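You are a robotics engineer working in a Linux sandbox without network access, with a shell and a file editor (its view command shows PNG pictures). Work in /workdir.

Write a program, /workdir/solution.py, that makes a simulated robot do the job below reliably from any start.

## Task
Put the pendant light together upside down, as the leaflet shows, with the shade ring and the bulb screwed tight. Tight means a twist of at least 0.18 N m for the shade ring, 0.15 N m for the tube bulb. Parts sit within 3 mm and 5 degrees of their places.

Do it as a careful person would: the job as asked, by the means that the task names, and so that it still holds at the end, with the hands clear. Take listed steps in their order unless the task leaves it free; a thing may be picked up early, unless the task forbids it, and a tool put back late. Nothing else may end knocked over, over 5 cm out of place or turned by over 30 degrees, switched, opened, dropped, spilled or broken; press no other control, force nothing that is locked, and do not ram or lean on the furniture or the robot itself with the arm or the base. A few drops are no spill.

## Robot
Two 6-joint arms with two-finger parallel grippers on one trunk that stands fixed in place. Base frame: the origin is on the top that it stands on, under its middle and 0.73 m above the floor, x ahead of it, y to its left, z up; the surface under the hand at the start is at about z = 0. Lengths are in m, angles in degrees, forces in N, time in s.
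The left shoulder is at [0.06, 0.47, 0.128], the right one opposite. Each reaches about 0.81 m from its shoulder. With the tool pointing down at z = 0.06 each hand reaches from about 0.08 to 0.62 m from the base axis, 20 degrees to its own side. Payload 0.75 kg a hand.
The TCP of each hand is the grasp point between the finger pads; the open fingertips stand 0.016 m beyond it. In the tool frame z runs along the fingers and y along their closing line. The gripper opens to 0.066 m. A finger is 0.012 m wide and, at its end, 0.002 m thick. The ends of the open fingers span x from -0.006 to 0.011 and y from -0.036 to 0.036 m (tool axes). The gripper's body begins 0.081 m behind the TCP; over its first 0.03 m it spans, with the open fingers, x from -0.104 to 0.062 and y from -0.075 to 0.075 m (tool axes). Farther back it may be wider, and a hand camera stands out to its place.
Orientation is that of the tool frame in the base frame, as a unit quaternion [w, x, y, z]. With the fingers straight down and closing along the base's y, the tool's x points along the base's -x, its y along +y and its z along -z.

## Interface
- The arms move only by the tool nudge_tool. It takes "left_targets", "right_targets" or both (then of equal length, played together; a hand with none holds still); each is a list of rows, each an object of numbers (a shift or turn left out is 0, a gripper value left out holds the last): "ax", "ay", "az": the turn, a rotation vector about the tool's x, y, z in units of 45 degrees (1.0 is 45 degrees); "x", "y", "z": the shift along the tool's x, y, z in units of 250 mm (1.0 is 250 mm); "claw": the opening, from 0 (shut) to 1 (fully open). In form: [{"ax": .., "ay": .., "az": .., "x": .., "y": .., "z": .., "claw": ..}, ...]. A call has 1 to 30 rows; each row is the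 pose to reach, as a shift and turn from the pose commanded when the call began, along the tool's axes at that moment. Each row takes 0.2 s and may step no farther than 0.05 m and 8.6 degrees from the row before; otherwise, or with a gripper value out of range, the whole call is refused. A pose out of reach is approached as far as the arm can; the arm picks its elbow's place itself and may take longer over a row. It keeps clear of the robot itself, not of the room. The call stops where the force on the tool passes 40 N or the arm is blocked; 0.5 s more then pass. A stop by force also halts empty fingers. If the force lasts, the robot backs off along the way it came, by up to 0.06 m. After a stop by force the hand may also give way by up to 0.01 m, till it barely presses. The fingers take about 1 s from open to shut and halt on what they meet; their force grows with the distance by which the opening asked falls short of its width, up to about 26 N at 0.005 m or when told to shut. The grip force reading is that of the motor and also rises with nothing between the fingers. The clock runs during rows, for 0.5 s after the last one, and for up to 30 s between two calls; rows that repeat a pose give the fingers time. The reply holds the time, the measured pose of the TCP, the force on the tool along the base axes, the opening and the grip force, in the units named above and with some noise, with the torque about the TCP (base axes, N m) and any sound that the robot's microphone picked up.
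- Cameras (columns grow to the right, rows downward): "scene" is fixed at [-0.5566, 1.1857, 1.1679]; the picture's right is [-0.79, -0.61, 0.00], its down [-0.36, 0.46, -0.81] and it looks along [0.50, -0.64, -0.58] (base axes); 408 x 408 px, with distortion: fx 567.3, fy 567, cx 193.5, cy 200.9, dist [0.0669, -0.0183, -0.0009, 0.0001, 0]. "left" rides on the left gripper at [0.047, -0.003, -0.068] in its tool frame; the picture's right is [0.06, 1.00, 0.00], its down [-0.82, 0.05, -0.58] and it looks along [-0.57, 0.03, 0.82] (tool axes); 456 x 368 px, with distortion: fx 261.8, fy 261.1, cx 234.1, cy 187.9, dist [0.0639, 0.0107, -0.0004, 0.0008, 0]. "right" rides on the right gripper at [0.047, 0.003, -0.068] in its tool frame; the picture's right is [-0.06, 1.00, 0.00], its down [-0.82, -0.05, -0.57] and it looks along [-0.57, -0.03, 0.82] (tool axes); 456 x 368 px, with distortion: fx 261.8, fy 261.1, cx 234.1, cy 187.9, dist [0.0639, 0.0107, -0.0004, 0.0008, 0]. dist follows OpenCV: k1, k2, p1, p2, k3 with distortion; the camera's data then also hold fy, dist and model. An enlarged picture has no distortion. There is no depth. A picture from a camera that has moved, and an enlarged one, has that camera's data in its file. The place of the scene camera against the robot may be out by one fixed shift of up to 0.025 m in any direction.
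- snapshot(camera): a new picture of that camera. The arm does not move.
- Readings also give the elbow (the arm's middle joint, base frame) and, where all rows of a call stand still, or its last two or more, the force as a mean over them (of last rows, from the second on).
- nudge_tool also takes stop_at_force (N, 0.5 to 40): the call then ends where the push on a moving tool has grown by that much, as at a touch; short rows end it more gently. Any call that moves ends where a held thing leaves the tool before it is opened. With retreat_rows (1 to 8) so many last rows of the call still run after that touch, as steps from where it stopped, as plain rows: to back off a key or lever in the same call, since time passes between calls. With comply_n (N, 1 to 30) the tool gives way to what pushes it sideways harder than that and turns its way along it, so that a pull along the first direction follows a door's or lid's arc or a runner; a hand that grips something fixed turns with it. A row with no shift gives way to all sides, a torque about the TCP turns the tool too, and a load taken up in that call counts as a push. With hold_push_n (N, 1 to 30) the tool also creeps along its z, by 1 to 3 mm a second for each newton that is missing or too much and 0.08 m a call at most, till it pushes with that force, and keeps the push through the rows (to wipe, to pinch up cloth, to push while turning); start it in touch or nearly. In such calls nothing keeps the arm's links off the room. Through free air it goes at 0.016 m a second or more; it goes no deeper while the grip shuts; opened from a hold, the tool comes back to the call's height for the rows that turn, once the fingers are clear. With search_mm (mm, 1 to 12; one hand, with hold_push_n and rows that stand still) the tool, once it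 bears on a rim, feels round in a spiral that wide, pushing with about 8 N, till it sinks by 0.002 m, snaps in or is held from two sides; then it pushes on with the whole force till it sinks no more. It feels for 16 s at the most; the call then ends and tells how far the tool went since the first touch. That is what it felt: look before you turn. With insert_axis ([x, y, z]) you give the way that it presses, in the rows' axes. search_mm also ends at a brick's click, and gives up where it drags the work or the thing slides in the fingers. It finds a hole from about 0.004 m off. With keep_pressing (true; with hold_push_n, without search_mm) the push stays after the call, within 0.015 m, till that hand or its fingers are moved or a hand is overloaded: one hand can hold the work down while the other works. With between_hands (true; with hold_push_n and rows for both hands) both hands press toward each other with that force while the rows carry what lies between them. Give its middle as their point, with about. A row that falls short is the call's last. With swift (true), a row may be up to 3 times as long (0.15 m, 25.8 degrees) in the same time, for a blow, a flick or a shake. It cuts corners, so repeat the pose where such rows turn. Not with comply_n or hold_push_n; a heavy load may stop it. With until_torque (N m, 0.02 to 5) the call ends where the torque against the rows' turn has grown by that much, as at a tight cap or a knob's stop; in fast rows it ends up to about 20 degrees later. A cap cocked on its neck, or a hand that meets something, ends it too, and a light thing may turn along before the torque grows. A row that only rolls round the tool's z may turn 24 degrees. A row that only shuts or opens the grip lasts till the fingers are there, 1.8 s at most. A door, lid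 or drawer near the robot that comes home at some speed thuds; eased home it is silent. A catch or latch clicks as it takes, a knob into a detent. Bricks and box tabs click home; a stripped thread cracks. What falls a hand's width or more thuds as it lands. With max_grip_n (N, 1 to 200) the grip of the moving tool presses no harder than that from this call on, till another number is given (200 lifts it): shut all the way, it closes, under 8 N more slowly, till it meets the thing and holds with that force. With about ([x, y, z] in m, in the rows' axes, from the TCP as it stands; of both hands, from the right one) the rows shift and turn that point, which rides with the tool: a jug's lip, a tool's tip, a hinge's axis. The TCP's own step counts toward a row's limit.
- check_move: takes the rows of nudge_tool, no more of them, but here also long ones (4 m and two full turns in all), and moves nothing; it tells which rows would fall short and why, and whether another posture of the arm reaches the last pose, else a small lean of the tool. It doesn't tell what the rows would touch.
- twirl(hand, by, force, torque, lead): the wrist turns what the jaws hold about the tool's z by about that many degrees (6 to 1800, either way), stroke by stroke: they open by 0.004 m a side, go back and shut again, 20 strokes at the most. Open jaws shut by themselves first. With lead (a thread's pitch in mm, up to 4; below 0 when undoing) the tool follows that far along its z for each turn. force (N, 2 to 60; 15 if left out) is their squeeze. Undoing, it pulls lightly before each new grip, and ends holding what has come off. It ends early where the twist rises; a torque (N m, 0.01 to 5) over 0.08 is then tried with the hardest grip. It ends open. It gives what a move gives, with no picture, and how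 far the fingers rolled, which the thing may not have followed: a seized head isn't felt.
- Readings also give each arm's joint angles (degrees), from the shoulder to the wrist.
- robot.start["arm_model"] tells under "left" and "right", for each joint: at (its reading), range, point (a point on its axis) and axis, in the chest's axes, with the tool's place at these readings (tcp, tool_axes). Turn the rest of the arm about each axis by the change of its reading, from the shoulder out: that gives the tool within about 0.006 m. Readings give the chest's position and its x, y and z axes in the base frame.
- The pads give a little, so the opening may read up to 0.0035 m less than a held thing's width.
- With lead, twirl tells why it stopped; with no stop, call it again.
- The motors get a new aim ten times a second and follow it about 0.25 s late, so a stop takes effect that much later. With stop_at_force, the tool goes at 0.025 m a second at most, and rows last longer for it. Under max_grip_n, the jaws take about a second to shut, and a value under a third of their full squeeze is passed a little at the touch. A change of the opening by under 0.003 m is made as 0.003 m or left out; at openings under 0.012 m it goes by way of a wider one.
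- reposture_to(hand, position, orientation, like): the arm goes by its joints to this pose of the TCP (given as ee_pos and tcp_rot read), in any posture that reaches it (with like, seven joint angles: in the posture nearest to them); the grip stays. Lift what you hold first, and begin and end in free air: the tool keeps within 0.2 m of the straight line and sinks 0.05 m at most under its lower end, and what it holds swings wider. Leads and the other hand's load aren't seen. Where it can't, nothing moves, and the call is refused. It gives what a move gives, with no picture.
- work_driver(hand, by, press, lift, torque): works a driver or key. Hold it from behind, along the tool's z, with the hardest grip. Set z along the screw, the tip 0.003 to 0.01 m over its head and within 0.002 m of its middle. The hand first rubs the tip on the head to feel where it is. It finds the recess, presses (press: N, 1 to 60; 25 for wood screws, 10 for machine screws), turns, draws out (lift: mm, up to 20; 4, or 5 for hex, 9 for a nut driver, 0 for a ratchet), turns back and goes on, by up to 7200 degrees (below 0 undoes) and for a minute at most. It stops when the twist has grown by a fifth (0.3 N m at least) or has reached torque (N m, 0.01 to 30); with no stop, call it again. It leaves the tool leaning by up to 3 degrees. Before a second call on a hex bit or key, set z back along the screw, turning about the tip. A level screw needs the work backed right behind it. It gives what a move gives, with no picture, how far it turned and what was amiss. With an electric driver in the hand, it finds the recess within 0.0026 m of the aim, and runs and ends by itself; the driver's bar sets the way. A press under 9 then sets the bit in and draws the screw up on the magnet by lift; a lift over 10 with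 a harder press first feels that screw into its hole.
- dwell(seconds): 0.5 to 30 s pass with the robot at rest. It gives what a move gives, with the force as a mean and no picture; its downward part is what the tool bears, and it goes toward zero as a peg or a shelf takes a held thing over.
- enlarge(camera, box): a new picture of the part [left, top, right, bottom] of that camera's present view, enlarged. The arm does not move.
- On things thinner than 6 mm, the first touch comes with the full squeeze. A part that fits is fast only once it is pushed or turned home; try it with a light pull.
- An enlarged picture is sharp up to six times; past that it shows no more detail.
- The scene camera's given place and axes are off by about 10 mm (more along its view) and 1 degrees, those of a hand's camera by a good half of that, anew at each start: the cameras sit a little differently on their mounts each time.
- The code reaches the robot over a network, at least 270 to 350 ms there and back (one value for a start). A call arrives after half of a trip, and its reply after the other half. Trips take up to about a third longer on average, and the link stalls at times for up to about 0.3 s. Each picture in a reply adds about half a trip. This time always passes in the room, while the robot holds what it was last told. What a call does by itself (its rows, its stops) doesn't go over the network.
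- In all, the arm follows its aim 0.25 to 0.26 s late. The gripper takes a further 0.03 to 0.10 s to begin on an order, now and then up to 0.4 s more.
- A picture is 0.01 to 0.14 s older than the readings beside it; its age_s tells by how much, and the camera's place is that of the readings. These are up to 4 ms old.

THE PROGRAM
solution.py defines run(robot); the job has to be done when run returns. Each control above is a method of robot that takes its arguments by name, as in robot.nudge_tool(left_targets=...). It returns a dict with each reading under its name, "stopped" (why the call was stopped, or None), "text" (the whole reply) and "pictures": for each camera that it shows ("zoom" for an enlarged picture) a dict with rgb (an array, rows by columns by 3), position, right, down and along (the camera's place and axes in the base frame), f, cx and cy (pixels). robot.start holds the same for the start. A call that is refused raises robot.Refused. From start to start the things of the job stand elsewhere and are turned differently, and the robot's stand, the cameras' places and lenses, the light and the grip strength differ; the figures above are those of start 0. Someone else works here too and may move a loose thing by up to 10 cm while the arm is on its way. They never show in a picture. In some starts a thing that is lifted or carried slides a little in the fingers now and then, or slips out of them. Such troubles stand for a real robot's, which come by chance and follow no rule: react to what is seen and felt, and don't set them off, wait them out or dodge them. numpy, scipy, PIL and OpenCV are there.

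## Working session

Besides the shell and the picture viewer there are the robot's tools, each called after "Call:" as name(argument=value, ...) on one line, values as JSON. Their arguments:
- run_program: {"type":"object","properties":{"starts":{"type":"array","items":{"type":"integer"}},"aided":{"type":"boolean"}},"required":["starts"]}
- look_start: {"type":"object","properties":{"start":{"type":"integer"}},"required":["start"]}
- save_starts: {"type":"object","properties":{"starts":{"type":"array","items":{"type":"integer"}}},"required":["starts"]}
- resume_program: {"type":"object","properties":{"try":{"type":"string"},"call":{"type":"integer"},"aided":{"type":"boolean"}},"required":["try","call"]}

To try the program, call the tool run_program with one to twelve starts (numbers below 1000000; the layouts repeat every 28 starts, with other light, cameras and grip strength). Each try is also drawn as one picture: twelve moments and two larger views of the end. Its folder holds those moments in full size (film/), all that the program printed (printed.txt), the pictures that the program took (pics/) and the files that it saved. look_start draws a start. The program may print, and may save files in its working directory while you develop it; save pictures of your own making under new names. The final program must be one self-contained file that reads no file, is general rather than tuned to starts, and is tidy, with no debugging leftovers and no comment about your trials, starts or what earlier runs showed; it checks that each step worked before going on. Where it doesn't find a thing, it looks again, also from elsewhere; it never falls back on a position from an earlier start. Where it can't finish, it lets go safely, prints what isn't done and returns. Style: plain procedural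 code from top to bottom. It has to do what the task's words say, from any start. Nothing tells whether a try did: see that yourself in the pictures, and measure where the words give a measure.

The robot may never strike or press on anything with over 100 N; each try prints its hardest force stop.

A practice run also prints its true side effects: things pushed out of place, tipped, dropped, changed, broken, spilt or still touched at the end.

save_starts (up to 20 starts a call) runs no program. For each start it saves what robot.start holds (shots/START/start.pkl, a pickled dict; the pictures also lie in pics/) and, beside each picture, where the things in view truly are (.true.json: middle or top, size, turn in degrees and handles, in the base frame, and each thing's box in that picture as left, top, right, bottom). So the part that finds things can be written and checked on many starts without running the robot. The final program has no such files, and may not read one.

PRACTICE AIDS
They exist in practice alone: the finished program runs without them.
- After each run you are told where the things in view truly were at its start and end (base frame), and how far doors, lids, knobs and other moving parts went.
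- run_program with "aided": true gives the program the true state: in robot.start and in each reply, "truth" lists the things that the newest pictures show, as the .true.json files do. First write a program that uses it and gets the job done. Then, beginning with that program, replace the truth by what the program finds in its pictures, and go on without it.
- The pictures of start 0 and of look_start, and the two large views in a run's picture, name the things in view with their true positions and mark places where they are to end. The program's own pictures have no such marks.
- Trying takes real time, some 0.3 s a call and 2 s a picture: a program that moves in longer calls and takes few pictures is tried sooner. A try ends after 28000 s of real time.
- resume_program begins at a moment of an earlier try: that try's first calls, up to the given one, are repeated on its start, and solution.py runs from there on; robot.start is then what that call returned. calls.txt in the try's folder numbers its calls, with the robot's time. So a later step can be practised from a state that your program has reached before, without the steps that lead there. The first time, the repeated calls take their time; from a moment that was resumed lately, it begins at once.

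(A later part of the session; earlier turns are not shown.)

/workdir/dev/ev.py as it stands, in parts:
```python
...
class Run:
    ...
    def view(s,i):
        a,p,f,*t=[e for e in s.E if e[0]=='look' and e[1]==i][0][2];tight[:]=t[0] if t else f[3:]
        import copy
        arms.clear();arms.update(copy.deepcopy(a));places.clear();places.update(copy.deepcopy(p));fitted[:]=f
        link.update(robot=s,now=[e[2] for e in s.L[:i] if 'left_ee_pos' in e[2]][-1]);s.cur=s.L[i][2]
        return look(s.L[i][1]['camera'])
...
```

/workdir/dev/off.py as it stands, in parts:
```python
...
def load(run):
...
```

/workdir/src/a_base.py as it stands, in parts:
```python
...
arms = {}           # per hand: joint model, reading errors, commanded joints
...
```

```bash
cd /workdir && cat src/e_steps.py
```

```text
# ---------------------------------------------------------------- going about

def lookout(hand, spread):
    """A pose from which a hand's camera looks across the bench from its own side."""
    side = 1 if hand == "left" else -1
    return frame(downward(-90 * side), [0.27, side * spread, 0.3])


def rise(hand):
    """Take a hand up to where it can cross the bench."""
    tool = tool_pose(hand)
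    if tool[2, 3] < 0.08:
        tool = way_out(tool, 0.09 - tool[2, 3])
        move(hand, tool, stride=0.015)
    high = aloft(tool, arms[hand]["holds"])
    while posture(hand, high) is None and high[2, 3] > tool[2, 3]:
        high[2, 3] -= 0.003
    if high[2, 3] > tool[2, 3] + 0.008:
        move(hand, high, stride=0.02)


def park(hand):
    if not arms[hand]["parked"]:
        rise(hand)
        move(hand, lookout(hand, 0.44))
        arms[hand]["parked"] = True


def travel(hand, target, opening=None):
    """Go up, across and down to a pose, with the other hand out of the way."""
    park(HANDS[hand == "right"])
    arms[hand]["parked"] = False
    rise(hand)
    high = aloft(target, arms[hand]["holds"])
    move(hand, high, opening, stride=0.025)
    if high[2, 3] > target[2, 3]:
        move(hand, target, stride=0.02)


# ---------------------------------------------------------------- looking round

SURE = 0.6      # the merit from which a find is trusted


def learn_from(view):
    """Add what a picture shows of the body and the shade to the calibration."""
    for name in ("body", "shade"):
        found = find(view, name) if name == "body" or "body" in places else None
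        if found:
            pose = found["world"]
            heading = np.degrees(np.arctan2(pose[1, 0], pose[0, 0]))
            places.setdefault(name, lying_pose(name, pose[:2, 3], heading, 0 if name == "body" else BOARD_TOP))
            found = measure(view, name, frame(places[name][:3, :3], pose[:3, 3]),
                            doubt(0.01, 0.01, 4, 3 if name == "body" else 0.01), 0.008)
        if found:
            note(view, name, found)
    calibrate()


def survey():
    """Calibrate both arms on their fingers, the body and the shade, and find the loose parts."""
    views = []
    for hand in HANDS[::-1]:
        park(hand)
    for hand, side in zip(HANDS, (-1, 1)):
        for opening in (0.025, 0.045, FULL_OPENING):
            set_claw(hand, opening)
            sight_fingers(look(hand))
        calibrate()
        for spread in (0.44, 0.29, 0.15):
            travel(hand, lookout(hand, spread))
            views.append(look(hand))
            learn_from(views[-1])
        if "body" not in places:
            raise RuntimeError("the pendant body is not in sight")
        for yaw, lean, offset in ((40, -10, (-0.07, 0.08)), (130, -5, (0.03, 0.11))):
            place = places["body"][:3, 3] + [offset[0], side * offset[1], 0.24]
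            if posture(hand, frame(downward(-side * yaw, lean), place)) is not None:
                travel(hand, frame(downward(-side * yaw, lean), place))
                views.append(look(hand))
                learn_from(views[-1])
    for hand in HANDS:
        arms[hand]["socket"] = places["body"]
    for name in ("bulb", "washer", "collar", "ring"):
        found = [result for result in (find(view, name) for view in views) if result]
        best = max(found, key=lambda result: result["merit"], default=None)
        if best and best["merit"] > SURE:
            places[name] = settled(name, best["world"])
        elif best:
            lost[name] = middle(name, best["world"])


def overlook(point):
    """The (hand, pose) stations, one or none, from which a camera looks down on a point."""
    hand = min(HANDS, key=lambda hand: norm(point[:2] - arms[hand]["point"][1][:2]))
    outward = unit((point - arms[hand]["point"][1]) * [1, 1, 0])
    for back in (0.02, 0.06, 0.1, -0.02, 0.15):
        place = [*point[:2], 0.26] - back * outward
        pose = frame(downward(np.degrees(np.arctan2(outward[1], outward[0]))), place)
        if posture(hand, pose) is not None and clearance(carry(pose, HAND_POINTS), []) > 0.02:
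            return [(hand, pose)]
    return []


def seek(name):
    """Look for a part: where it was last, then from one place after another, and closer where it seems to be."""
    last = lost.get(name, np.array([0.3, -0.4, 0]))
    stations = [(hand, lookout(hand, spread)) for hand in HANDS for spread in (0.44, 0.29, 0.15)]
    for point in itertools.product((0.1, 0.42), (-0.42, -0.2, 0.05, 0.27), [0]):
        stations += overlook(np.array(point))
    stations += overlook(places["body"][:3, 3])
    stations = overlook(last) + sorted(stations, key=lambda station: norm(station[1][:2, 3] - last[:2]))
    tried, found = [], []
    while stations:
        hand, pose = stations.pop(0)
        travel(hand, pose, FULL_OPENING)
        result = find(look(hand), name)
        if result:
            found.append(result)
            centre = middle(name, result["world"])
            if result["merit"] > SURE:
                break
            if all(norm(centre - point) > 0.03 for point in tried):
                tried.append(centre)
                stations[:0] = overlook(centre)
    best = max(found, key=lambda result: result["merit"], default=None)
    if not best or best["merit"] < SURE - 0.2:
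        raise RuntimeError(f"the {name} is not in sight")
    places[name] = settled(name, best["world"])


def look_again(hand, name):
    """Measure a part and its neighbours anew, from close by."""
    view = look(hand)
    for part in sorted(set(places) - {"body", *fitted}, key=lambda part: part == name):
        was = middle(part, places[part])
        if norm((was - middle(name, places[name]))[:2]) < 0.22:
            found = [measure(view, part, places[part], doubt(0.004, 0.003, 6), 0.006, hiding(part))]
            if not found[0] or found[0]["share"] < 0.9:
                found += [result for result in [find(view, part)] if result and result["merit"] > SURE]
            best = max(filter(None, found), key=quality, default=None)
            if best and norm(middle(part, best["world"]) - was) < 0.13:
                places[part] = settled(part, best["world"], 0.16 if part == name else 0.3)
            elif part == name:
                lost[name] = middle(name, places.pop(name))
                raise RuntimeError(f"the {name} is no longer there")


def measure_socket(view, guess, load=()):
    """The body's pose, from the socket or from a part that is fitted round it; None if they aren't seen."""
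    for name in ["ring"] if "ring" in tight else ["body"] + ["washer"] * ("washer" in fitted):
        seat, top = (np.eye(4), SOCKET_TOP) if name == "body" else (home(name, np.eye(4)), HEIGHT[name])
        blockers = [thing for thing in lamp(guess) if thing[0] not in (name, "foot")] + list(load)
        found = measure(view, name, guess @ seat, doubt(0.003, 0.002, 0.4, 1), 0.005, blockers)
        if found:
            return frame(guess[:3, :3], carry(found["world"], [0, 0, top]) - [0, 0, seat[2, 3] + top])
    return None


def socket_view(tool):
    """A pose near a fitting pose, turned alike, from which the camera sees the socket well."""
    top = places["body"][:3, 3] + [0, 0, SOCKET_TOP]
    aside = tool[:3, 1] * (tool[:3, 1] @ (tool[:3, 3] - top)) / 2
    return backed(frame(tool[:3, :3], top + aside), 0.06)


def sight_socket(hand, tool):
    """Measure where the body stands for this arm when its hand is turned like this tool pose."""
    for shift in (0, 0.03, -0.03):
        pose = shifted(socket_view(tool), shift * tool[:3, 0] * [1, 1, 0])
        if posture(hand, aloft(pose)) is not None:
            travel(hand, pose, FULL_OPENING)
            body = measure_socket(look(hand), places["body"])
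            if body is not None:
                return body
    raise RuntimeError("the socket is not in sight")


# ---------------------------------------------------------------- taking and laying down

def grips(hand, width):
    """Whether the fingers hold something of this width."""
    return max(0.001, width - 0.006) < reading(hand, "grip_width") < width + 0.003


def measure_hold(hand, view, blockers=()):
    """See how the part sits in the fingers; it may have slid or swung. False if it isn't seen there."""
    (name, hold), grip = arms[hand]["holds"], arms[hand]["grip"]
    if not grips(hand, grip.width):
        lose_hold(hand)
    hold = spin(-np.degrees(np.arctan2(-hold[0, 1], hold[1, 1]))) @ hold
    tool, pivot, found = camera_pose(view) @ inv(mount(hand)), frame(place=grip.on_tool), []
    unsure = np.r_[0.004, 0.002, 0.004, np.radians([3 if grip.on_part[1] else 1, 6, 0.01])]
    slides = [(0, 0, 0), (0.004, 0, 0), (-0.004, 0, 0), (0, 0, -0.004), (0, 0, 0.004), (0, 0, -0.008)]
    for swing in (0,) if blockers else (0, 15, -15, 35, -35):
        guess = tool @ pivot @ frame(rotation([0, np.radians(swing), 0])) @ inv(pivot) @ inv(hold)
        found += filter(None, (measure(view, name, guess @ frame(place=slide), unsure, 0.004, blockers)
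                               for slide in slides))
        if any(result["share"] > 0.75 for result in found):
            break
    if found:
        hold = inv(max(found, key=quality)["world"]) @ tool
    arms[hand]["holds"] = name, hold
    return bool(found)


def descend(hand, tool):
    for _ in range(3):
        move(hand, tool, stride=0.006)
        if tool_pose(hand)[2, 3] < tool[2, 3] + 0.0015:
            break


def approach(hand, name, for_fitting):
    """Come down toward a part, looking twice on the way. Gives the tool pose and the grip for it."""
    height = None
    for _ in range(7):
        plan = plan_grip(name, places[name], others(name), [hand], for_fitting)
        if plan is None:
            raise RuntimeError(f"the {hand} hand has no room to grip the {name}")
        _, tool, grip = plan
        miss = difference(tool_pose(hand), way_out(tool, height or 0))
        if height is None or norm(miss[:3]) > 0.02 or norm(miss[3:]) > 0.3 or grip is not arms[hand]["grip"]:
            height, arms[hand]["grip"] = 0.06, grip
            travel(hand, way_out(tool, height), grip.opening)
        elif height > 0.04:
            height = 0.038
            move(hand, way_out(tool, height), stride=0.015)
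        else:
            return tool, grip
        look_again(hand, name)
    raise RuntimeError(f"the {name} doesn't lie still")


def pick_up(hand, name, for_fitting):
    """Grip a part, lift it and see that it came along."""
    tool, grip = approach(hand, name, for_fitting)
    move(hand, way_out(tool, 0.02), stride=0.012)
    trim(hand, tool[:3, 3])
    descend(hand, tool)
    if name != "washer":
        trim(hand, tool[:3, 3], tolerance=0.0015)
    hold = inv(places[name]) @ tool_pose(hand)
    set_claw(hand, 0)
    if not grips(hand, grip.width):
        set_claw(hand, grip.opening)
        raise RuntimeError(f"the fingers missed the {name}")
    arms[hand].update(holds=(name, hold), origin=tool)
    del places[name]
    move(hand, way_out(tool, 0.02), stride=0.006)
    move(hand, way_out(tool, 0.06), stride=0.015)
    if not measure_hold(hand, look(hand)) and for_fitting:
        raise RuntimeError(f"the {name} is not seen in the fingers")


def let_go(hand):
    places[arms[hand]["holds"][0]] = held_pose(hand)
    arms[hand]["holds"] = None
    set_claw(hand, arms[hand]["grip"].opening)


def lay_down(hand):
    """Lay the held part on a free place from which it can be taken well, or else where it came from."""
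    name, hold = arms[hand]["holds"]
    spot = plan_spot(hand, name, hold)
    tool = arms[hand]["origin"] if spot is None else spot @ hold
    points = np.vstack([carry(tool, finger_points(arms[hand]["grip"].width)), part_points(name, tool @ inv(hold))])
    tool = shifted(tool, [0, 0, max(0, (ground(points, name) - points[:, 2]).max())])
    travel(hand, way_out(tool, 0.06))
    move(hand, way_out(tool, 0.02), stride=0.012)
    descend(hand, tool)
    let_go(hand)
    places[name] = settled(name, places[name])
    rise(hand)


def move_aside(name):
    plan = plan_grip(name, places[name], others(name), for_fitting=False)
    if plan is None:
        lost[name] = middle(name, places.pop(name))
        raise RuntimeError(f"there is no room to grip the {name}")
    pick_up(plan[0], name, for_fitting=False)
    lay_down(plan[0])


# ---------------------------------------------------------------- fitting

# Heights of a part's lower end: where it meets the socket, and where the hand lets go of it.
ENTRY = {"collar": SOCKET_TOP, "shade": SOCKET_TOP, "washer": SOCKET_TOP, "ring": SOCKET_TOP, "bulb": 0.145}
RELEASE = {"collar": 0.114, "shade": 0.1255, "washer": 0.131, "ring": 0.1415, "bulb": 0.133}


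def fitting_pose(hand, name, hold, body, height):
    """The tool's pose with the part upright over the socket, its lower end at this height."""
    turn = fitting_turn(hand, name, hold, [("shade", home("shade"))] * ("shade" in fitted))
    if turn is None:
        raise RuntimeError(f"the {name} sits badly in the fingers")
    return home(name, body, height - SEAT[name]) @ turn @ hold


def look_down(hand, body):
    """Measure the held part and, where it shows beneath it, the socket. Gives the body's pose."""
    view = look(hand)
    measure_hold(hand, view, lamp(body))
    found = measure_socket(view, body, [(arms[hand]["holds"][0], held_pose(hand))])
    return body if found is None else found


def lower(hand, body, goal):
    """Lower the held part along the socket in small steps to a height; where it sticks, circle a little."""
    name, hold = arms[hand]["holds"]
    stalled = 0
    for _ in range(30):
        if ENTRY[name] + 0.002 < held_pose(hand)[2, 3] - body[2, 3] < ENTRY[name] + 0.012:
            trim(hand, body[:3, 3], inv(hold)[:3, 3])
        before = held_pose(hand)[2, 3] - body[2, 3]
        if before < goal + 0.001 or stalled > (0.007 if before < goal + 0.004 else 0.015):
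            break
        step = np.clip(before - goal, 0.002, 0.004)
        aim = shifted(forward(hand, arms[hand]["aim"])[0], [0, 0, -step])
        play(hand, [shifted(aim, point) for point in circle(0.003, 0, 8)[0] if stalled > 0.007] + [aim])
        stalled = max(0, stalled + step - (before - held_pose(hand)[2, 3] + body[2, 3]))


def put_on(hand, body):
    """Carry the held part over the socket, lower it and let go once it is seen to be down."""
    name = arms[hand]["holds"][0]
    travel(hand, fitting_pose(hand, name, arms[hand]["holds"][1], body, ENTRY[name] + 0.024))
    for _ in range(4):
        for _ in range(3):
            body = look_down(hand, body)
            if tilt(held_pose(hand)) < 2 and norm((held_pose(hand) - body)[:2, 3]) < 0.005:
                break
            move(hand, fitting_pose(hand, name, arms[hand]["holds"][1], body, ENTRY[name] + 0.02), stride=0.008)
        lower(hand, body, ENTRY[name] + 0.011)
        body = look_down(hand, body)
        lower(hand, body, RELEASE[name])
        measure_hold(hand, look(hand), lamp(body))
        if seated(name, held_pose(hand), body):
            let_go(hand)
            move(hand, backed(tool_pose(hand), 0.05 if name == "bulb" else 0.03), stride=0.01)
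            return
        rise_needed = body[2, 3] + ENTRY[name] + 0.022 - held_pose(hand)[2, 3]
        move(hand, shifted(tool_pose(hand), [0, 0, rise_needed]), stride=0.008)
    raise RuntimeError(f"the {name} doesn't go on")


def seated(name, pose, body):
    """Whether a part at this pose is level on the socket and at least as far down as it goes without turning."""
    offset = pose[:3, 3] - body[:3, 3]
    return norm(offset[:2]) < 0.006 and SEAT[name] - 0.006 < offset[2] < RELEASE[name] + 0.005 and tilt(pose) < 8


def check_seat(hand, name):
    """See from the side that a part sits on the socket. Gives the height of its lower end."""
    facing = turning_pose(hand, places["body"], 0.22)
    travel(hand, shifted(facing, 0.11 * facing[:3, 0]) @ frame(rotation([0, np.radians(-10), 0])), FULL_OPENING)
    view = look(hand)
    body = None if name in THREAD else measure_socket(view, places["body"])
    if body is None:
        body = arms[hand]["socket"]
    blockers = [thing for thing in lamp(body) if thing[0] != name]
    found = [measure(view, name, home(name, body, lift), doubt(0.001, 0.005, 5), 0.006, blockers)
             for lift in (0, 0.005, 0.01, 0.017)]
    found = max(filter(None, found), key=quality, default=None)
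    if not found:
        lost[name] = middle(name, places.pop(name))
        raise RuntimeError(f"the {name} is not seen on the body")
    places[name] = settled(name, found["world"])
    if not seated(name, found["world"], body):
        raise RuntimeError(f"the {name} doesn't sit well")
    places[name] = home(name)
    return found["world"][2, 3] - body[2, 3]


# ---------------------------------------------------------------- screwing

# Per part: the TCP's height for turning it, the opening between strokes and the thread's pitch.
THREAD = {"ring": (0.154, 0.063, 0.0025), "bulb": (0.19, 0.056, 0.0033)}
STROKE_END = 160        # degrees of the wrist's roll, either way


def roll(hand, degrees, pitch=0.0, rate=10, **options):
    start, count = forward(hand, arms[hand]["aim"])[0], int(abs(degrees) / rate) + 1
    path = [start @ frame(place=[0, 0, pitch * angle / 360]) @ spin(angle)
            for angle in np.linspace(0, degrees, count + 1)[1:]]
    return play(hand, path, **options)


def wrist_roll(hand):
    """Degrees by which the wrist stands rolled about the tool's z."""
    return reading(hand, "joint angles")[6] * arms[hand]["roll sign"]


def twist(hand):
    """The torque that resists a tightening turn."""
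    return reading(hand, "ft_torque")[2]


def turning_hand():
    return min(HANDS, key=lambda hand: norm(wrist_offset(hand, places["body"])))


def turning_pose(hand, body, height):
    """The tool upright over the socket, its camera on the shoulder's side."""
    outward = body[:3, 3] - arms[hand]["point"][1]
    return frame(downward(np.degrees(np.arctan2(outward[1], outward[0]))), body[:3, 3] + [0, 0, height])


def pull_tight(hand, idle):
    """Turn on in small steps. True once the twist is well over what the free thread takes."""
    for _ in range(8):
        roll(hand, 2)
        if twist(hand) > idle + 0.33:
            return True
    return False


def stroke(hand, name, tool, idle):
    """Roll back, grip the part and turn it as far as the wrist goes. True if it is tight then."""
    roll(hand, -STROKE_END - wrist_roll(hand), rate=20)
    for _ in range(3):
        if abs(tool_pose(hand)[2, 3] - tool[2, 3]) > 0.0015:
            move(hand, tool @ spin(np.degrees(difference(tool, tool_pose(hand))[5])), stride=0.008)
    trim(hand, tool[:3, 3])
    set_claw(hand, 0)
    if not grips(hand, 2 * RADIUS[name]):
        fitted.remove(name)
        lost[name] = middle(name, places.pop(name))
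        raise RuntimeError(f"the fingers missed the {name}")
    for _ in range(6):
        if wrist_roll(hand) > STROKE_END - 25:
            break
        if not roll(hand, min(80, STROKE_END - 5 - wrist_roll(hand)), THREAD[name][2], until_torque=0.2):
            idle.append(twist(hand))
        elif pull_tight(hand, np.median(idle)):
            return True
    return False


def screw(name):
    """Turn a part down its thread, stroke by stroke, till it is tight, and see that it is home."""
    hand, (height, opening, _) = turning_hand(), THREAD[name]
    tool = turning_pose(hand, arms[hand]["socket"], height)
    away = shifted(tool, 0.08 * tool[:3, 0] + [0, 0, 0.015] if name == "bulb" else [0, 0, 0.028])
    travel(hand, away, FULL_OPENING)
    move(hand, tool, stride=0.012)
    idle, done = [0.1], False
    try:
        for _ in range(9):
            done = stroke(hand, name, tool, idle)
            set_claw(hand, opening)
            if done:
                break
    finally:
        set_claw(hand, FULL_OPENING)
        roll(hand, -wrist_roll(hand), rate=20)
        move(hand, away, stride=0.012)
    if not done:
        raise RuntimeError(f"the {name} doesn't get tight")
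    if check_seat(hand, name) > SEAT[name] + 0.005:
        raise RuntimeError(f"the {name} is tight but not home")
    tight.append(name)


# ---------------------------------------------------------------- the job

MOST_TROUBLES = 12


def may_roll_off():
    """Whether the bulb lies so near the board's edge that it could roll over it."""
    pose = places["bulb"]
    sides = carry(pose, [(0, y, z) for y in (-0.035, 0.035) for z in (0.05, 0.075)])
    return ground([middle("bulb", pose)], "bulb")[0] > 0 and ground(sides, "bulb").min() == 0


def make_room(name):
    """Before a part is fitted, move those that would roll away or be out of reach afterwards."""
    if name == "collar" and may_roll_off():
        move_aside("bulb")
    if name == "shade":
        for part in ("ring", "bulb", "washer"):
            if not plan_grip(part, places[part], others(part) + [("shade", home("shade"))]):
                move_aside(part)


def fit_part(name):
    """Take a part from where it lies and put it on the body."""
    hand = turning_hand()
    if not seated(name, places[name], places["body"]):
        make_room(name)
        if not plan_grip(name, places[name], others(name)):
            move_aside(name)
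        plan = plan_grip(name, places[name], others(name))
        if plan is None:
            raise RuntimeError(f"the {name} can't be gripped for fitting")
        hand, tool, _ = plan
        body = arms[hand]["socket"]
        if places[name][2, 3] < 0.1 and name in THREAD:
            turner = turning_hand()
            arms[turner]["socket"] = sight_socket(turner, turning_pose(turner, places["body"], 0.2))
        if places[name][2, 3] < 0.1:
            body = sight_socket(hand, fitting_pose(hand, name, inv(places[name]) @ tool, places["body"], 0.16))
        pick_up(hand, name, for_fitting=True)
        put_on(hand, body)
        if name == "bulb":
            park(hand)
    check_seat(turning_hand() if name in THREAD else hand, name)
    fitted.append(name)


def next_step():
    """Do what the job needs next."""
    missing = [name for name in SEAT if name not in places]
    if any("socket" not in arms[hand] for hand in HANDS):
        survey()
    elif missing:
        seek(missing[0])
    elif in_work() in fitted:
        screw(in_work())
    else:
        fit_part(in_work())


def make_safe():
    """Lay down what a hand still holds, open the hands and take them aside."""
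    for hand in HANDS:
        for _ in range(3):
            try:
                if arms[hand]["holds"]:
                    lay_down(hand)
                if not arms[hand]["parked"]:
                    set_claw(hand, max(0.026, reading(hand, "grip_width")))
                    park(hand)
                break
            except RuntimeError as trouble:
                print(f"Clearing the {hand} hand: {trouble}.")


def run(robot):
    set_up(robot)
    troubles = 0
    while in_work() and troubles < MOST_TROUBLES:
        try:
            next_step()
        except RuntimeError as trouble:
            print(f"Trouble: {trouble}.")
            troubles += 1
            make_safe()
    make_safe()
    undone = [f"the {name} is not fitted" for name in SEAT if name not in fitted]
    undone += [f"the {name} is not tight" for name in THREAD if name in fitted and name not in tight]
    print("Not done: " + ", ".join(undone) + "." if undone else "The pendant light is together.")
```

```bash
cd /workdir && cat mk.sh && ls dev && cat dev/harness.py 2>/dev/null; ls runs | tail -20; du -sh runs; df -h . | tail -1
```

```text
#!/bin/bash
# mk.sh "<files>" [try call]
cd /workdir
{ cat $1; if [ -n "$2" ]; then echo "_RESUME=('$2',$3)"; else echo "_RESUME=None"; fi; cat dev/harness.py; } > solution.py
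python3 -m py_compile solution.py
base.py
calib.pkl
calib.py
camerr.py
ck_bulbheld.pkl
ck_bulbin.pkl
ck_bulbtight.pkl
ck_collar.pkl
ck_ringdone.pkl
ck_ringheld.pkl
ck_ringon.pkl
ck_shade.pkl
ck_tight.pkl
ck_washer.pkl
collect.py
ev.py
exp1.py
exp10.py
exp2.py
exp3.py
exp4.py
exp5.py
exp6.py
exp7.py
exp8.py
exp9.py
fing.py
harness.py
kinfit.py
lg.py
meas.py
mont.py
motion.py
mv.py
off.py
plan.py
servo.py
sub.py
t1.py
t2.py
t3.py
t4.py
t5.py
t6.py
t7.py
t8.py
t9.py
vis0.py
world.py


# ======== dev harness (not part of the final program)
import pickle as _pk, os as _os, traceback as _tb, copy as _cp
np.set_printoptions(precision=1, suppress=True, linewidth=200)
_LOG = []; _EV = []
_NAMES = {'collar': 'brass collar', 'shade': 'enamel shade', 'washer': 'fibre washer', 'ring': 'shade ring', 'bulb': 'tube bulb', 'body': 'pendant body'}
_TR = open('trace.txt', 'w')
def _t(*a): print('%3d %4.0f' % (len(_LOG) - 1, link['now'].get('t', 0)), *a, file=_TR, flush=True)
class _Rec:
    def __init__(s, robot, old=None, upto=0):
        s.robot = robot; s.old = old; s.upto = upto
        s.start = old[0][2] if old else robot.start
        s.Refused = getattr(robot, 'Refused', ValueError)
        _LOG.clear(); _LOG.append(('start', {}, dict(s.start)))
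    def __getattr__(s, name):
        def f(**k):
            i = len(_LOG)
            if i <= s.upto:
                if i >= len(s.old): raise SystemExit('end of log')
                if s.old[i][0] != name: raise SystemExit('replay differs at %d: %s vs %s' % (i, s.old[i][0], name))
                r = s.old[i][2]
            else: r = getattr(s.robot, name)(**k)
            _LOG.append((name, k, dict(r)))
            if r.get('stopped'): _t('STOP', r['stopped'])
            if 'sound' in r.get('text', '') or 'heard' in r.get('text', ''): _t('SOUND', [l for l in r['text'].split('\n') if 'sound' in l or 'heard' in l])
            return r
        return f
def truth(name):
    for e in _LOG[::-1]:
        for t in e[2].get('truth', []):
            if t['name'] == _NAMES.get(name, name): return t
def _tr(name):
    t, b = truth(name), truth('body')
    return '' if not (t and b) else 'true %s t%d' % (np.round((np.array(t['centre']) - [*b['centre'][:2], 0]) * 1000).astype(int), t['tilt'])
def _rel(name, pose, body=None):
    return '%s t%.0f' % ((middle(name, pose) - (places['body'] if body is None else body)[:3, 3]) * 1000, tilt(pose))
def _wrap(name, after=None, before=None):
    fn = globals()[name]
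    def g(*a, **k):
        if before: before(*a, **k)
        r = fn(*a, **k)
        if after: after(r, *a, **k)
        return r
    globals()[name] = g
_B = {}
def _look(v, hand):
    _EV.append(('look', len(_LOG) - 1, _cp.deepcopy((arms, places, fitted, tight))))
def _measure(r, view, name, guess, d, span, blockers=()):
    _EV.append(('measure', len(_LOG) - 1, name, guess, d, span, list(blockers), r))
    if _B.get('mi') != (len(_LOG), name): _B.update(mi=(len(_LOG), name), m='none', ms=0)
    if r and r['share'] > _B['ms']: _B.update(ms=r['share'], m='s%d n%d' % (r['share'] * 100, r['count']))
def _hold(r, hand, view, blockers=()):
    n, h = arms[hand]['holds']
    _t('  hold', n, _B['m'], inv(h)[:3, 3] * 1000, 'lean %.1f side %.1f' % (np.degrees(np.arctan2(h[2, 0], -h[2, 2])), np.degrees(h[2, 1])), '|', _rel(n, held_pose(hand), _B.get(hand)), _tr(n))
def _sock(r, hand, tool): _B[hand] = r; _t('socket', hand, _B['m'], (r[:3, 3] - places['body'][:3, 3]) * 1000)
def _claw(r, hand, opening):
    if 'body' in places: _t('  claw', hand, opening, 'w', reading(hand, 'grip_width'), 'tcp', (tool_pose(hand)[:3, 3] - _B.get(hand, places['body'])[:3, 3]) * 1000, _tr(_B.get('n', 'body')))
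_wrap('look', _look); _wrap('measure', _measure); _wrap('measure_hold', _hold); _wrap('sight_socket', _sock); _wrap('set_claw', _claw)
_wrap('survey', lambda r: [_t('found', n, _rel(n, p), _tr(n)) for n, p in places.items()])
_wrap('seek', lambda r, n: _t('sought', n, _rel(n, places[n]), _tr(n)))
_wrap('look_again', lambda r, h, n: _t('  again', n, _B['m'], _rel(n, places[n]), _tr(n)))
_wrap('pick_up', None, lambda h, n, for_fitting: (_B.update(n=n), _t('PICK', h, n, for_fitting)))
_wrap('lay_down', lambda r, h: _t('laid', _rel(_B['n'], places[_B['n']]), _tr(_B['n'])))
_wrap('lower', lambda r, h, b, g: _t('  lowered', _rel(_B['n'], held_pose(h), b), _tr(_B['n']), 'F', reading(h, 'ft_force')))
_wrap('look_down', lambda r, h, b: (_B.update({h: r}), _t('  down', r is not b, _rel(_B['n'], held_pose(h), r), _tr(_B['n']))))
_wrap('check_seat', lambda r, h, n: _t('SEAT', n, _B['m'], 'z%+.1f' % ((r - SEAT[n]) * 1000), _tr(n)))
_wrap('pull_tight', lambda r, h, i: _t('  tight', r, 'idle %.2f twist %.2f q6 %.0f' % (i, twist(h), wrist_roll(h)), _tr(_B['n'])))
_wrap('make_safe', None, lambda: 'Error' in _tb.format_exc() and _t('TROUBLE', _B.get('m'), _tb.format_exc().strip().split('\n')[-1], [l.split(', in ')[-1] for l in _tb.format_exc().split('\n') if ', in ' in l and not l.endswith(' g')][2:]))
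_run = run
def run(robot):
    old = _pk.load(open('/workdir/runs/%s/log.pkl' % _RESUME[0], 'rb')) if _RESUME else None
    try: _run(_Rec(robot, old, _RESUME[1] if _RESUME else 0))
    finally: _pk.dump(_LOG, open('log.pkl', 'wb')); _pk.dump(_EV, open('ev.pkl', 'wb'))
023_start9
024_start0
024_start12
024_start9
025_start0
025_start12
025_start2
025_start9
026_start1
026_start10
026_start11
026_start12
026_start2
026_start3
026_start4
026_start5
026_start6
026_start7
026_start8
026_start9
1.4G	runs
/dev/vda        252G  2.8G   79G   4% /
```

Call:
run_program(starts=[1,4,5], aided=true)

```text
start 1: the program crashed; ended at 109 s after 57 calls; force stops 0; side effects: none; picture: runs/027_start1/film.png
truly, at the start (base frame, m): brass collar middle [0.332, 0.105, 0.018], turned -171.0 degrees; enamel shade middle [0.3, 0.28, 0.034], turned 66.0 degrees; fibre washer middle [0.375, -0.15, 0.022], turned -90.0 degrees; shade ring middle [0.281, -0.312, 0.019], turned -34.0 degrees; tube bulb middle [0.444, -0.3, 0.033], turned -31.0 degrees; pendant body middle [0.315, -0.01, 0.077], turned -90.0 degrees; light kit board middle [0.315, -0.01, 0.017], turned -90.0 degrees; leaflet middle [0.568, 0.37, 0.133], turned -90.0 degrees
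truly, at the end (base frame, m): brass collar middle [0.332, 0.105, 0.018], turned -171.0 degrees; enamel shade middle [0.3, 0.28, 0.034], turned 66.0 degrees; fibre washer middle [0.375, -0.15, 0.022], turned -90.0 degrees; shade ring middle [0.281, -0.312, 0.019], turned -34.0 degrees; tube bulb middle [0.402, -0.382, 0.021], turned -16.0 degrees; leaflet middle [0.568, 0.37, 0.133], turned -90.0 degrees
Trouble: the socket is not in sight.
Trouble: the socket is not in sight.
Trouble: the socket is not in sight.
Trouble: the socket is not in sight.
Trouble: the socket is not in sight.
Trouble: the socket is not in sight.
Trouble: the socket is not in sight.
Trouble: the socket is not in sight.
Trouble: the socket is not in sight.
Trouble: the socket is not in sight.
Trouble: the socket is not in sight.
Trouble: the socket is not in sight.
Not done: the collar is not fitted, the shade is not fitted, the washer is not fitted, the ring is not fitted, the bulb is not fitted.
Traceback (most recent call last):
  File "solution.py", line 1649, in run
    finally: _pk.dump(_LOG, open('log.pkl', 'wb')); _pk.dump(_EV, open('ev.pkl', 'wb'))
                                                    ~~~~~~~~^^^^^^^^^^^^^^^^^^^^^^^^^^^
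_pickle.PicklingError: Can't pickle <class '<run_path>.Grip'>: import of module '<run_path>' failed

start 4: the program crashed; ended at 718 s after 411 calls; force stops 0; side effects: none; picture: runs/027_start4/film.png
truly, at the start (base frame, m): brass collar middle [0.248, 0.157, 0.018], turned -1.0 degrees; enamel shade middle [0.341, 0.329, 0.034], turned -170.0 degrees; fibre washer middle [0.375, -0.1, 0.022], turned -90.0 degrees; shade ring middle [0.184, 0.057, 0.019], turned -83.0 degrees; tube bulb middle [0.172, -0.17, 0.033], turned 44.0 degrees; pendant body middle [0.315, 0.04, 0.077], turned -90.0 degrees; light kit board middle [0.315, 0.04, 0.017], turned -90.0 degrees; leaflet middle [0.568, 0.42, 0.133], turned -90.0 degrees
truly, at the end (base frame, m): enamel shade middle [0.315, 0.039, 0.145], turned 158.0 degrees; fibre washer middle [0.314, 0.04, 0.129], turned -143.0 degrees; shade ring middle [0.315, 0.04, 0.138], turned -167.0 degrees; tube bulb middle [0.315, 0.04, 0.176], turned -100.0 degrees; leaflet middle [0.568, 0.42, 0.133], turned -90.0 degrees
The pendant light is together.
Traceback (most recent call last):
  File "solution.py", line 1649, in run
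    finally: _pk.dump(_LOG, open('log.pkl', 'wb')); _pk.dump(_EV, open('ev.pkl', 'wb'))
                                                    ~~~~~~~~^^^^^^^^^^^^^^^^^^^^^^^^^^^
_pickle.PicklingError: Can't pickle <class '<run_path>.Grip'>: import of module '<run_path>' failed

start 5: the program crashed; ended at 877 s after 469 calls; force stops 0; side effects: none; picture: runs/027_start5/film.png
truly, at the start (base frame, m): brass collar middle [0.45, -0.263, 0.016], turned 158.0 degrees; enamel shade middle [0.267, 0.27, 0.034], turned -22.0 degrees; fibre washer middle [0.375, -0.1, 0.022], turned -90.0 degrees; shade ring middle [0.319, -0.182, 0.019], turned -33.0 degrees; tube bulb middle [0.207, 0.015, 0.034], turned 116.0 degrees; pendant body middle [0.315, 0.04, 0.077], turned -90.0 degrees; light kit board middle [0.315, 0.04, 0.017], turned -90.0 degrees
truly, at the end (base frame, m): brass collar middle [0.315, 0.04, 0.118], turned -50.0 degrees; enamel shade middle [0.314, 0.041, 0.146], turned -29.0 degrees; fibre washer middle [0.314, 0.04, 0.129], turned 162.0 degrees; shade ring middle [0.319, -0.182, 0.019], turned -33.0 degrees; tube bulb middle [0.103, 0.235, 0.022], turned 73.0 degrees; leaflet middle [0.568, 0.42, 0.133], turned -90.0 degrees
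Trouble: the ring is no longer there.
Trouble: the ring is no longer there.
Trouble: the ring is no longer there.
Trouble: the ring is no longer there.
Trouble: the ring is no longer there.
Trouble: the ring is no longer there.
Trouble: the ring is no longer there.
Trouble: the ring is no longer there.
Trouble: the ring is no longer there.
Trouble: the ring is no longer there.
Trouble: the ring is no longer there.
Trouble: the ring is no longer there.
Not done: the ring is not fitted, the bulb is not fitted.
Traceback (most recent call last):
  File "solution.py", line 1649, in run
    finally: _pk.dump(_LOG, open('log.pkl', 'wb')); _pk.dump(_EV, open('ev.pkl', 'wb'))
                                                    ~~~~~~~~^^^^^^^^^^^^^^^^^^^^^^^^^^^
_pickle.PicklingError: Can't pickle <class '<run_path>.Grip'>: import of module '<run_path>' failed
```

```bash
cd /workdir && python3 - <<'E'
s=open('dev/harness.py').read()
s=s.replace("_cp.deepcopy((arms, places, fitted, tight))","_cp.deepcopy(({h: dict(a, grip=a['grip'] and tuple(a['grip'])) for h, a in arms.items()}, places, fitted, tight))")
open('dev/harness.py','w').write(s)
E
cat dev/ev.py; echo; head -30 runs/027_start1/trace.txt | cut -c1-200; echo; grep -n -A14 "PICK.*ring" runs/027_start5/trace.txt | head -60 | cut -c1-200; head -12 runs/027_start5/trace.txt
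```

```text
import sys,glob,pickle,time
for f in('a_base','b_vision','c_find','d_plan','e_steps'):exec(open('/workdir/src/%s.py'%f).read())
np.set_printoptions(precision=1,suppress=True,linewidth=220)
NM={'collar':'brass collar','shade':'enamel shade','washer':'fibre washer','ring':'shade ring','bulb':'tube bulb','body':'pendant body'}
class Run:
    def __init__(s,run):
        s.L=pickle.load(open('/workdir/runs/%s/log.pkl'%run,'rb'));s.E=pickle.load(open('/workdir/runs/%s/ev.pkl'%run,'rb'));s.Refused=KeyError;s.name=run
        s.looks=[e[1] for e in s.E if e[0]=='look']
    def snapshot(s,camera):return s.cur
    def view(s,i):
        a,p,f,*t=[e for e in s.E if e[0]=='look' and e[1]==i][0][2];tight[:]=t[0] if t else f[3:]
        import copy
        arms.clear();arms.update(copy.deepcopy(a));places.clear();places.update(copy.deepcopy(p));fitted[:]=f
        link.update(robot=s,now=[e[2] for e in s.L[:i] if 'left_ee_pos' in e[2]][-1]);s.cur=s.L[i][2]
        return look(s.L[i][1]['camera'])
    def measures(s,i):return [e[2:] for e in s.E if e[0]=='measure' and e[1]==i]
    def truth(s,i,name):
        for e in s.L[i::-1]:
            for t in e[2].get('truth',[]):
                if t['name']==NM[name]:return t
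def overlay(view,items,scale=2,im=None):
    if im is None:im=cv2.resize(view['rgb'][...,::-1],None,fx=scale,fy=scale,interpolation=cv2.INTER_CUBIC)
    C=inv(camera_pose(view))
    for name,pose,bl,col in items:
        for p,n,c in visible_edges(view,name,C@pose,[(o,C@q) for o,q in bl]):
            for x,y in project(view,carry(C@pose,p)):
                if abs(x)<2000 and abs(y)<2000:cv2.circle(im,(int(((x+.5)*scale-.5)*16),int(((y+.5)*scale-.5)*16)),14,col,-1,cv2.LINE_AA,4)
    return im
def sheet(ims,cols):
    while len(ims)%cols:ims.append(0*ims[0])
    cv2.imwrite('/workdir/pics/m.png',np.vstack([np.hstack(ims[r:r+cols]) for r in range(0,len(ims),cols)]))
if __name__=='__main__' and sys.argv[0].endswith('ev.py'):
    ims=[];sc=float(sys.argv[2])
    for a in sys.argv[3:]:
        if 'start' in a:R=Run(a);continue
        i=max(k for k in R.looks if k<=int(a));v=R.view(i)
        M=R.measures(i);im=overlay(v,[(m[0],m[1] if m[5] is None else m[5]['world'],m[4],(0,0,255) if m[5] is None else (0,255,0)) for m in M[:4]],sc)
        cv2.putText(im,'%s %d'%(R.name[4:],i),(3,14),0,.5,(0,255,255),1);ims.append(im)
    sheet(ims,int(sys.argv[1]))

 19   31   claw left 0.025 w 0.0247 tcp [-53.4 446.2 304.8] true [ 0  0 77] t0
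 21   34   claw left 0.045 w 0.0446 tcp [-53.4 446.3 304.6] true [ 0  0 77] t0
 23   36   claw left 0.066 w 0.0655 tcp [-53.6 446.3 304.7] true [ 0  0 77] t0
 35   57 found body [ 0.  0. 71.] t0 true [ 0  0 77] t0
 35   57 found shade [-19.5 290.9  33.5] t0 true [-15 290  34] t0
 35   57 found bulb [ 132.2 -287.9   34.6] t88 true [ 129 -290   33] t91
 35   57 found washer [  62.9 -138.1   21.9] t0 true [  60 -140   22] t0
 35   57 found collar [ 14.6 115.8  20.8] t0 true [ 17 115  18] t0
 35   57 found ring [ -29.4 -302.2   23.7] t0 true [ -34 -302   19] t0
 35   57 PICK right bulb False
 39   77   again bulb s100 n69 [ 133.5 -289.8   34.3] t90 true [ 129 -290   33] t91
 41   79   again bulb s100 n73 [ 132.9 -291.    34.9] t89 true [ 129 -290   33] t91
 44   85   claw right 0 w 0.0403 tcp [ 130.  -294.4   38. ] true [ 128 -289   33] t90
 47   88   hold bulb s87 n85 [-53.6  -0.7  25. ] lean 69.1 side 0.6 | [ 125.4 -306.4   95.2] t90 true [ 121 -305   95] t90
 53  100   claw right 0.062 w 0.0624 tcp [  89.9 -378.3   25.2] true [  87 -372   21] t90
 55  104 laid [  91.7 -374.4   21.9] t90 true [  87 -372   21] t90
 55  104 TROUBLE s87 n85 RuntimeError: the socket is not in sight ['fit_part', 'sight_socket']
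 56  106   claw right 0.0624 w 0.0624 tcp [  84.5 -395.9  190.6] true [  87 -372   21] t90
 57  109 TROUBLE s87 n85 RuntimeError: the socket is not in sight ['fit_part', 'sight_socket']
 57  109 TROUBLE s87 n85 RuntimeError: the socket is not in sight ['fit_part', 'sight_socket']
 57  109 TROUBLE s87 n85 RuntimeError: the socket is not in sight ['fit_part', 'sight_socket']
 57  109 TROUBLE s87 n85 RuntimeError: the socket is not in sight ['fit_part', 'sight_socket']
 57  109 TROUBLE s87 n85 RuntimeError: the socket is not in sight ['fit_part', 'sight_socket']
 57  109 TROUBLE s87 n85 RuntimeError: the socket is not in sight ['fit_part', 'sight_socket']
 57  109 TROUBLE s87 n85 RuntimeError: the socket is not in sight ['fit_part', 'sight_socket']
 57  109 TROUBLE s87 n85 RuntimeError: the socket is not in sight ['fit_part', 'sight_socket']
 57  109 TROUBLE s87 n85 RuntimeError: the socket is not in sight ['fit_part', 'sight_socket']
 57  109 TROUBLE s87 n85 RuntimeError: the socket is not in sight ['fit_part', 'sight_socket']
 57  109 TROUBLE s87 n85 RuntimeError: the socket is not in sight ['fit_part', 'sight_socket']

25: 86  156 PICK left ring False
26- 90  168 TROUBLE none RuntimeError: the ring is no longer there ['fit_part', 'make_room', 'move_aside', 'pick_up', 'approach', 'look_again']
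27- 91  171   claw left 0.026 w 0.0262 tcp [-63.7 192.  109.2] true [   4 -222   19] t0
28- 98  187 sought ring [  -1.2 -222.5   25.3] t0 true [   4 -222   19] t0
29- 98  187 PICK left bulb False
30-102  198   again bulb s100 n67 [-131.2  -37.8   33.2] t89 true [-132  -37   34] t90
31-106  204   again bulb s98 n107 [-131.1  -37.6   33.4] t89 true [-132  -37   34] t90
32-108  206   again bulb s97 n100 [-131.5  -37.9   33.5] t90 true [-132  -37   34] t90
33-111  212   claw left 0 w 0.0402 tcp [-126.2  -46.7   34.7] true [-131  -36   33] t90
34-114  215   hold bulb s87 n93 [66.   0.1  7.1] lean -86.0 side 0.1 | [-132.4  -35.9   94.4] t85 true [-133  -36   96] t89
35-120  229   claw left 0.062 w 0.0616 tcp [-216.6  213.6   23.8] true [-209  204   22] t90
36-122  233 laid [-206.1  208.4   22.5] t90 true [-212  195   22] t90
37-126  241 socket left s64 n34 [ 0.8  0.6 -0.4]
38-126  241 PICK left shade True
39-129  246   again shade s100 n57 [-45.  230.8  32. ] t0 true [-48 230  34] t0
--
75:217  383 PICK right ring True
76-220  389 TROUBLE none RuntimeError: the ring is no longer there ['fit_part', 'pick_up', 'approach', 'look_again']
77-221  390   claw right 0.066 w 0.066 tcp [ -16.2 -219.3   89. ] true [   4 -222   19] t0
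78-235  413 sought ring [  -4.1 -222.5   25.8] t0 true [   4 -222   19] t0
79-239  423 socket left s95 n40 [-0.   1.9  3.5]
80-243  434 socket right s97 n47 [-0.5  1.5  3.4]
81:243  434 PICK right ring True
82-246  439 TROUBLE none RuntimeError: the ring is no longer there ['fit_part', 'pick_up', 'approach', 'look_again']
83-247  441   claw right 0.066 w 0.066 tcp [ -20.3 -230.2   91.4] true [   4 -222   19] t0
84-261  464 sought ring [  -3.3 -222.4   24.6] t0 true [   4 -222   19] t0
85-265  474 socket left s93 n41 [-0.3  2.3  3.8]
86-269  484 socket right s100 n48 [-0.4  1.5  3.4]
87:269  484 PICK right ring True
88-272  490 TROUBLE none RuntimeError: the ring is no longer there ['fit_part', 'pick_up', 'approach', 'look_again']
89-273  492   claw right 0.066 w 0.066 tcp [ -19.5 -229.3   89.4] true [   4 -222   19] t0
90-287  514 sought ring [  -3.1 -222.1   24.5] t0 true [   4 -222   19] t0
91-291  524 socket left s83 n35 [0.2 1.8 2.1]
92-295  535 socket right s97 n47 [-0.2  1.5  3.3]
93:295  535 PICK right ring True
94-298  540 TROUBLE none RuntimeError: the ring is no longer there ['fit_part', 'pick_up', 'approach', 'look_again']
95-299  542   claw right 0.066 w 0.066 tcp [ -18.9 -228.9   92.4] true [   4 -222   19] t0
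96-311  561 sought ring [  -0.6 -223.4   23.5] t0 true [   4 -222   19] t0
97-315  570 socket left s90 n38 [-0.1  1.5  3. ]
98-319  580 socket right s97 n47 [-0.3  1.5  3. ]
99:319  580 PICK right ring True
100-322  586 TROUBLE none RuntimeError: the ring is no longer there ['fit_part', 'pick_up', 'approach', 'look_again']
101-323  587   claw right 0.066 w 0.066 tcp [ -17.4 -229.6   89.2] true [   4 -222   19] t0
102-337  611 sought ring [  -2.9 -222.2   24.3] t0 true [   4 -222   19] t0
103-341  621 socket left s95 n40 [-0.1  2.3  3.5]
104-345  631 socket right s100 n48 [-0.5  1.6  3.2]
105:345  631 PICK right ring True
106-348  637 TROUBLE none RuntimeError: the ring is no longer there ['fit_part', 'pick_up', 'approach', 'look_again']
107-349  638   claw right 0.066 w 0.066 tcp [ -18.6 -228.8   91.4] true [   4 -222   19] t0
108-363  661 sought ring [  -2.8 -222.    24.2] t0 true [   4 -222   19] t0
109-367  672 socket left s97 n41 [-0.3  1.9  3.4]
110-371  682 socket right s97 n47 [-0.3  1.4  3.3]
111:371  682 PICK right ring True
112-374  688 TROUBLE none RuntimeError: the ring is no longer there ['fit_part', 'pick_up', 'approach', 'look_again']
113-375  689   claw right 0.066 w 0.066 tcp [ -17.7 -227.    91.7] true [   4 -222   19] t0
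114-387  708 sought ring [  -1.1 -224.    25.3] t0 true [   4 -222   19] t0
115-391  717 socket left s92 n39 [-0.5  2.1  3.8]
116-395  727 socket right s100 n48 [-0.5  1.5  3.3]
117:395  727 PICK right ring True
118-398  733 TROUBLE none RuntimeError: the ring is no longer there ['fit_part', 'pick_up', 'approach', 'look_again']
 19   32   claw left 0.025 w 0.0256 tcp [-44.  403.7 304.2] true [ 0  0 77] t0
 21   34   claw left 0.045 w 0.0456 tcp [-44.  402.7 304.4] true [ 0  0 77] t0
 23   36   claw left 0.066 w 0.0656 tcp [-44.3 403.4 304.4] true [ 0  0 77] t0
 35   57 found body [ 0.  0. 71.] t0 true [ 0  0 77] t0
 35   57 found shade [-44.4 230.2  33.5] t0 true [-48 230  34] t0
 35   57 found bulb [-106.2  -24.5   32.9] t89 true [-108  -25   34] t90
 35   57 found washer [  58.4 -139.5   20.3] t0 true [  60 -140   22] t0
 35   57 found ring [-46.2 150.6  39.9] t34 true [   4 -222   19] t0
 48   93 sought collar [ 130.  -304.9   16. ] t23 true [ 135 -303   16] t24
 50  100 socket right s93 n97 [-0.9  1.1  0.3]
 50  100 PICK right collar True
 53  106   again collar s87 n84 [ 130.2 -303.7   18. ] t22 true [ 135 -303   16] t24
```

```bash
cd /workdir && cat > dev/replay.py <<'E'
# replay.py RUN [upto]: rebuild ev.pkl/trace of a run offline with the present source (stops where it differs)
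import sys,os,pickle
run=sys.argv[1]
os.makedirs('/workdir/runs/%sr'%run,exist_ok=True);os.chdir('/workdir/runs/%sr'%run)
n=len(pickle.load(open('/workdir/runs/%s/log.pkl'%run,'rb')))
src=''.join(open('/workdir/src/%s.py'%f).read() for f in('a_base','b_vision','c_find','d_plan','e_steps'))
exec(src+'\n_RESUME=(%r,%d)\n'%(run,10**6)+open('/workdir/dev/harness.py').read().replace("if i >= len(s.old)","if i >= min(len(s.old), %s)"%(sys.argv[2] if len(sys.argv)>2 else 10**6)))
try: run(None)
except SystemExit as e: print(e)
E
(time python3 dev/replay.py 027_start5 230) 2>&1 | tail -5 & (time python3 dev/replay.py 027_start1) 2>&1 | tail -5; wait; python3 dev/ev.py 3 1.2 027_start5r 90 220 98
```

```text
Not done: the collar is not fitted, the shade is not fitted, the washer is not fitted, the ring is not fitted, the bulb is not fitted.

real	0m39.401s
user	0m37.918s
sys	0m0.259s
end of log

real	0m44.060s
user	0m45.715s
sys	0m0.343s
```

View /workdir/pics/m.png

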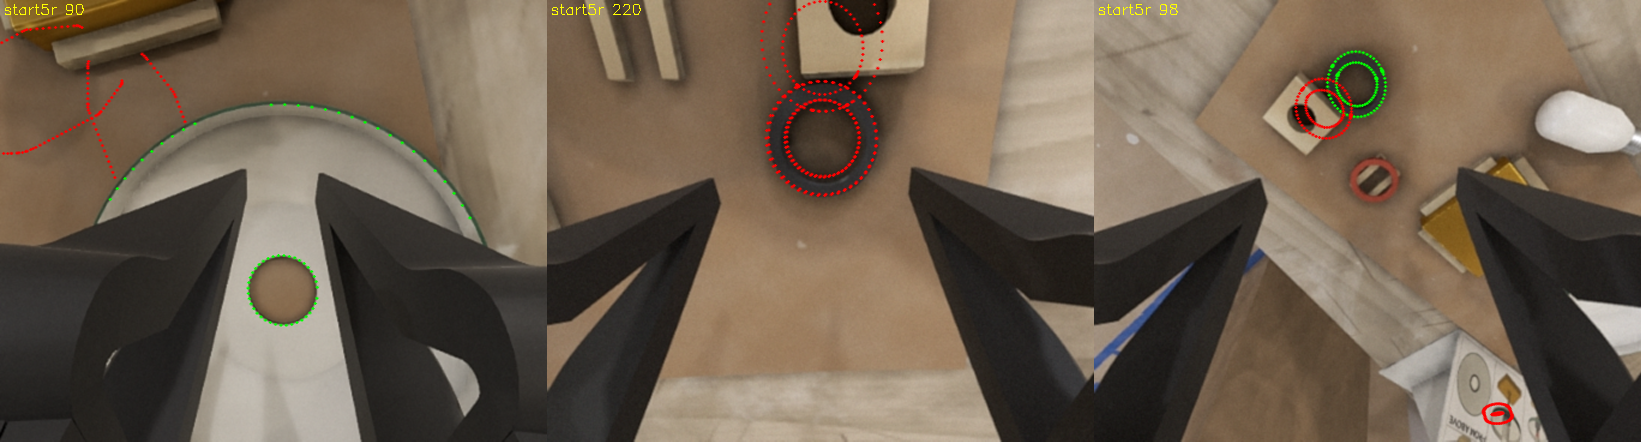

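```bash
cd /workdir && cat > /tmp/a.py <<'E'
exec(open('dev/ev.py').read().split("if __name__")[0])
R=Run('027_start5r');v=R.view(220)
rgb=v['maps']['rgb'];logs=np.log(rgb+12)
red, yellow, light = logs[..., 0] - logs[..., 1], logs[..., 1] - logs[..., 2], logs.mean(2)
np.set_printoptions(precision=2)
for x in range(170,232,3):print(x,rgb[115,x].round(),'%.2f %.2f %.2f  black %.2f'%(red[115,x],yellow[115,x],light[115,x],v['maps']['black'][115,x]))
im=np.hstack([cv2.resize(np.clip(a,0,255).astype(np.uint8),None,fx=3,fy=3) for a in (v['rgb'][40:190,150:310,::-1]*2.0,np.dstack([v['maps']['black'][40:190,150:310]*255]*3),np.dstack([(red+yellow)[40:190,150:310]*400+80]*3))])
cv2.imwrite('pics/m.png',im)
E
python3 /tmp/a.py
```

```text
170 [109.  88.  67.] 0.19 0.24 4.59  black 0.06
173 [103.  84.  63.] 0.18 0.24 4.54  black 0.08
176 [101.  81.  63.] 0.20 0.22 4.52  black 0.09
179 [93. 75. 58.] 0.19 0.22 4.46  black 0.13
182 [87. 70. 56.] 0.19 0.19 4.41  black 0.19
185 [53. 46. 40.] 0.12 0.10 4.07  black 0.80
188 [44. 40. 41.] 0.07 -0.02 3.98  black 0.96
191 [45. 44. 43.] 0.03 0.01 4.03  black 0.95
194 [40. 38. 37.] 0.04 0.02 3.91  black 0.97
197 [34. 29. 28.] 0.12 0.02 3.75  black 0.97
200 [24. 18. 13.] 0.16 0.18 3.41  black 0.98
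203 [33. 25. 18.] 0.20 0.19 3.61  black 0.92
206 [47. 37. 30.] 0.18 0.17 3.90  black 0.78
209 [60. 48. 36.] 0.18 0.22 4.09  black 0.50
212 [65. 52. 40.] 0.19 0.21 4.15  black 0.42
215 [68. 56. 43.] 0.16 0.22 4.20  black 0.40
218 [67. 56. 42.] 0.15 0.24 4.19  black 0.38
221 [69. 55. 42.] 0.19 0.21 4.20  black 0.35
224 [73. 60. 45.] 0.17 0.23 4.26  black 0.30
227 [76. 61. 46.] 0.18 0.23 4.28  black 0.26
230 [76. 60. 45.] 0.20 0.23 4.27  black 0.24
```

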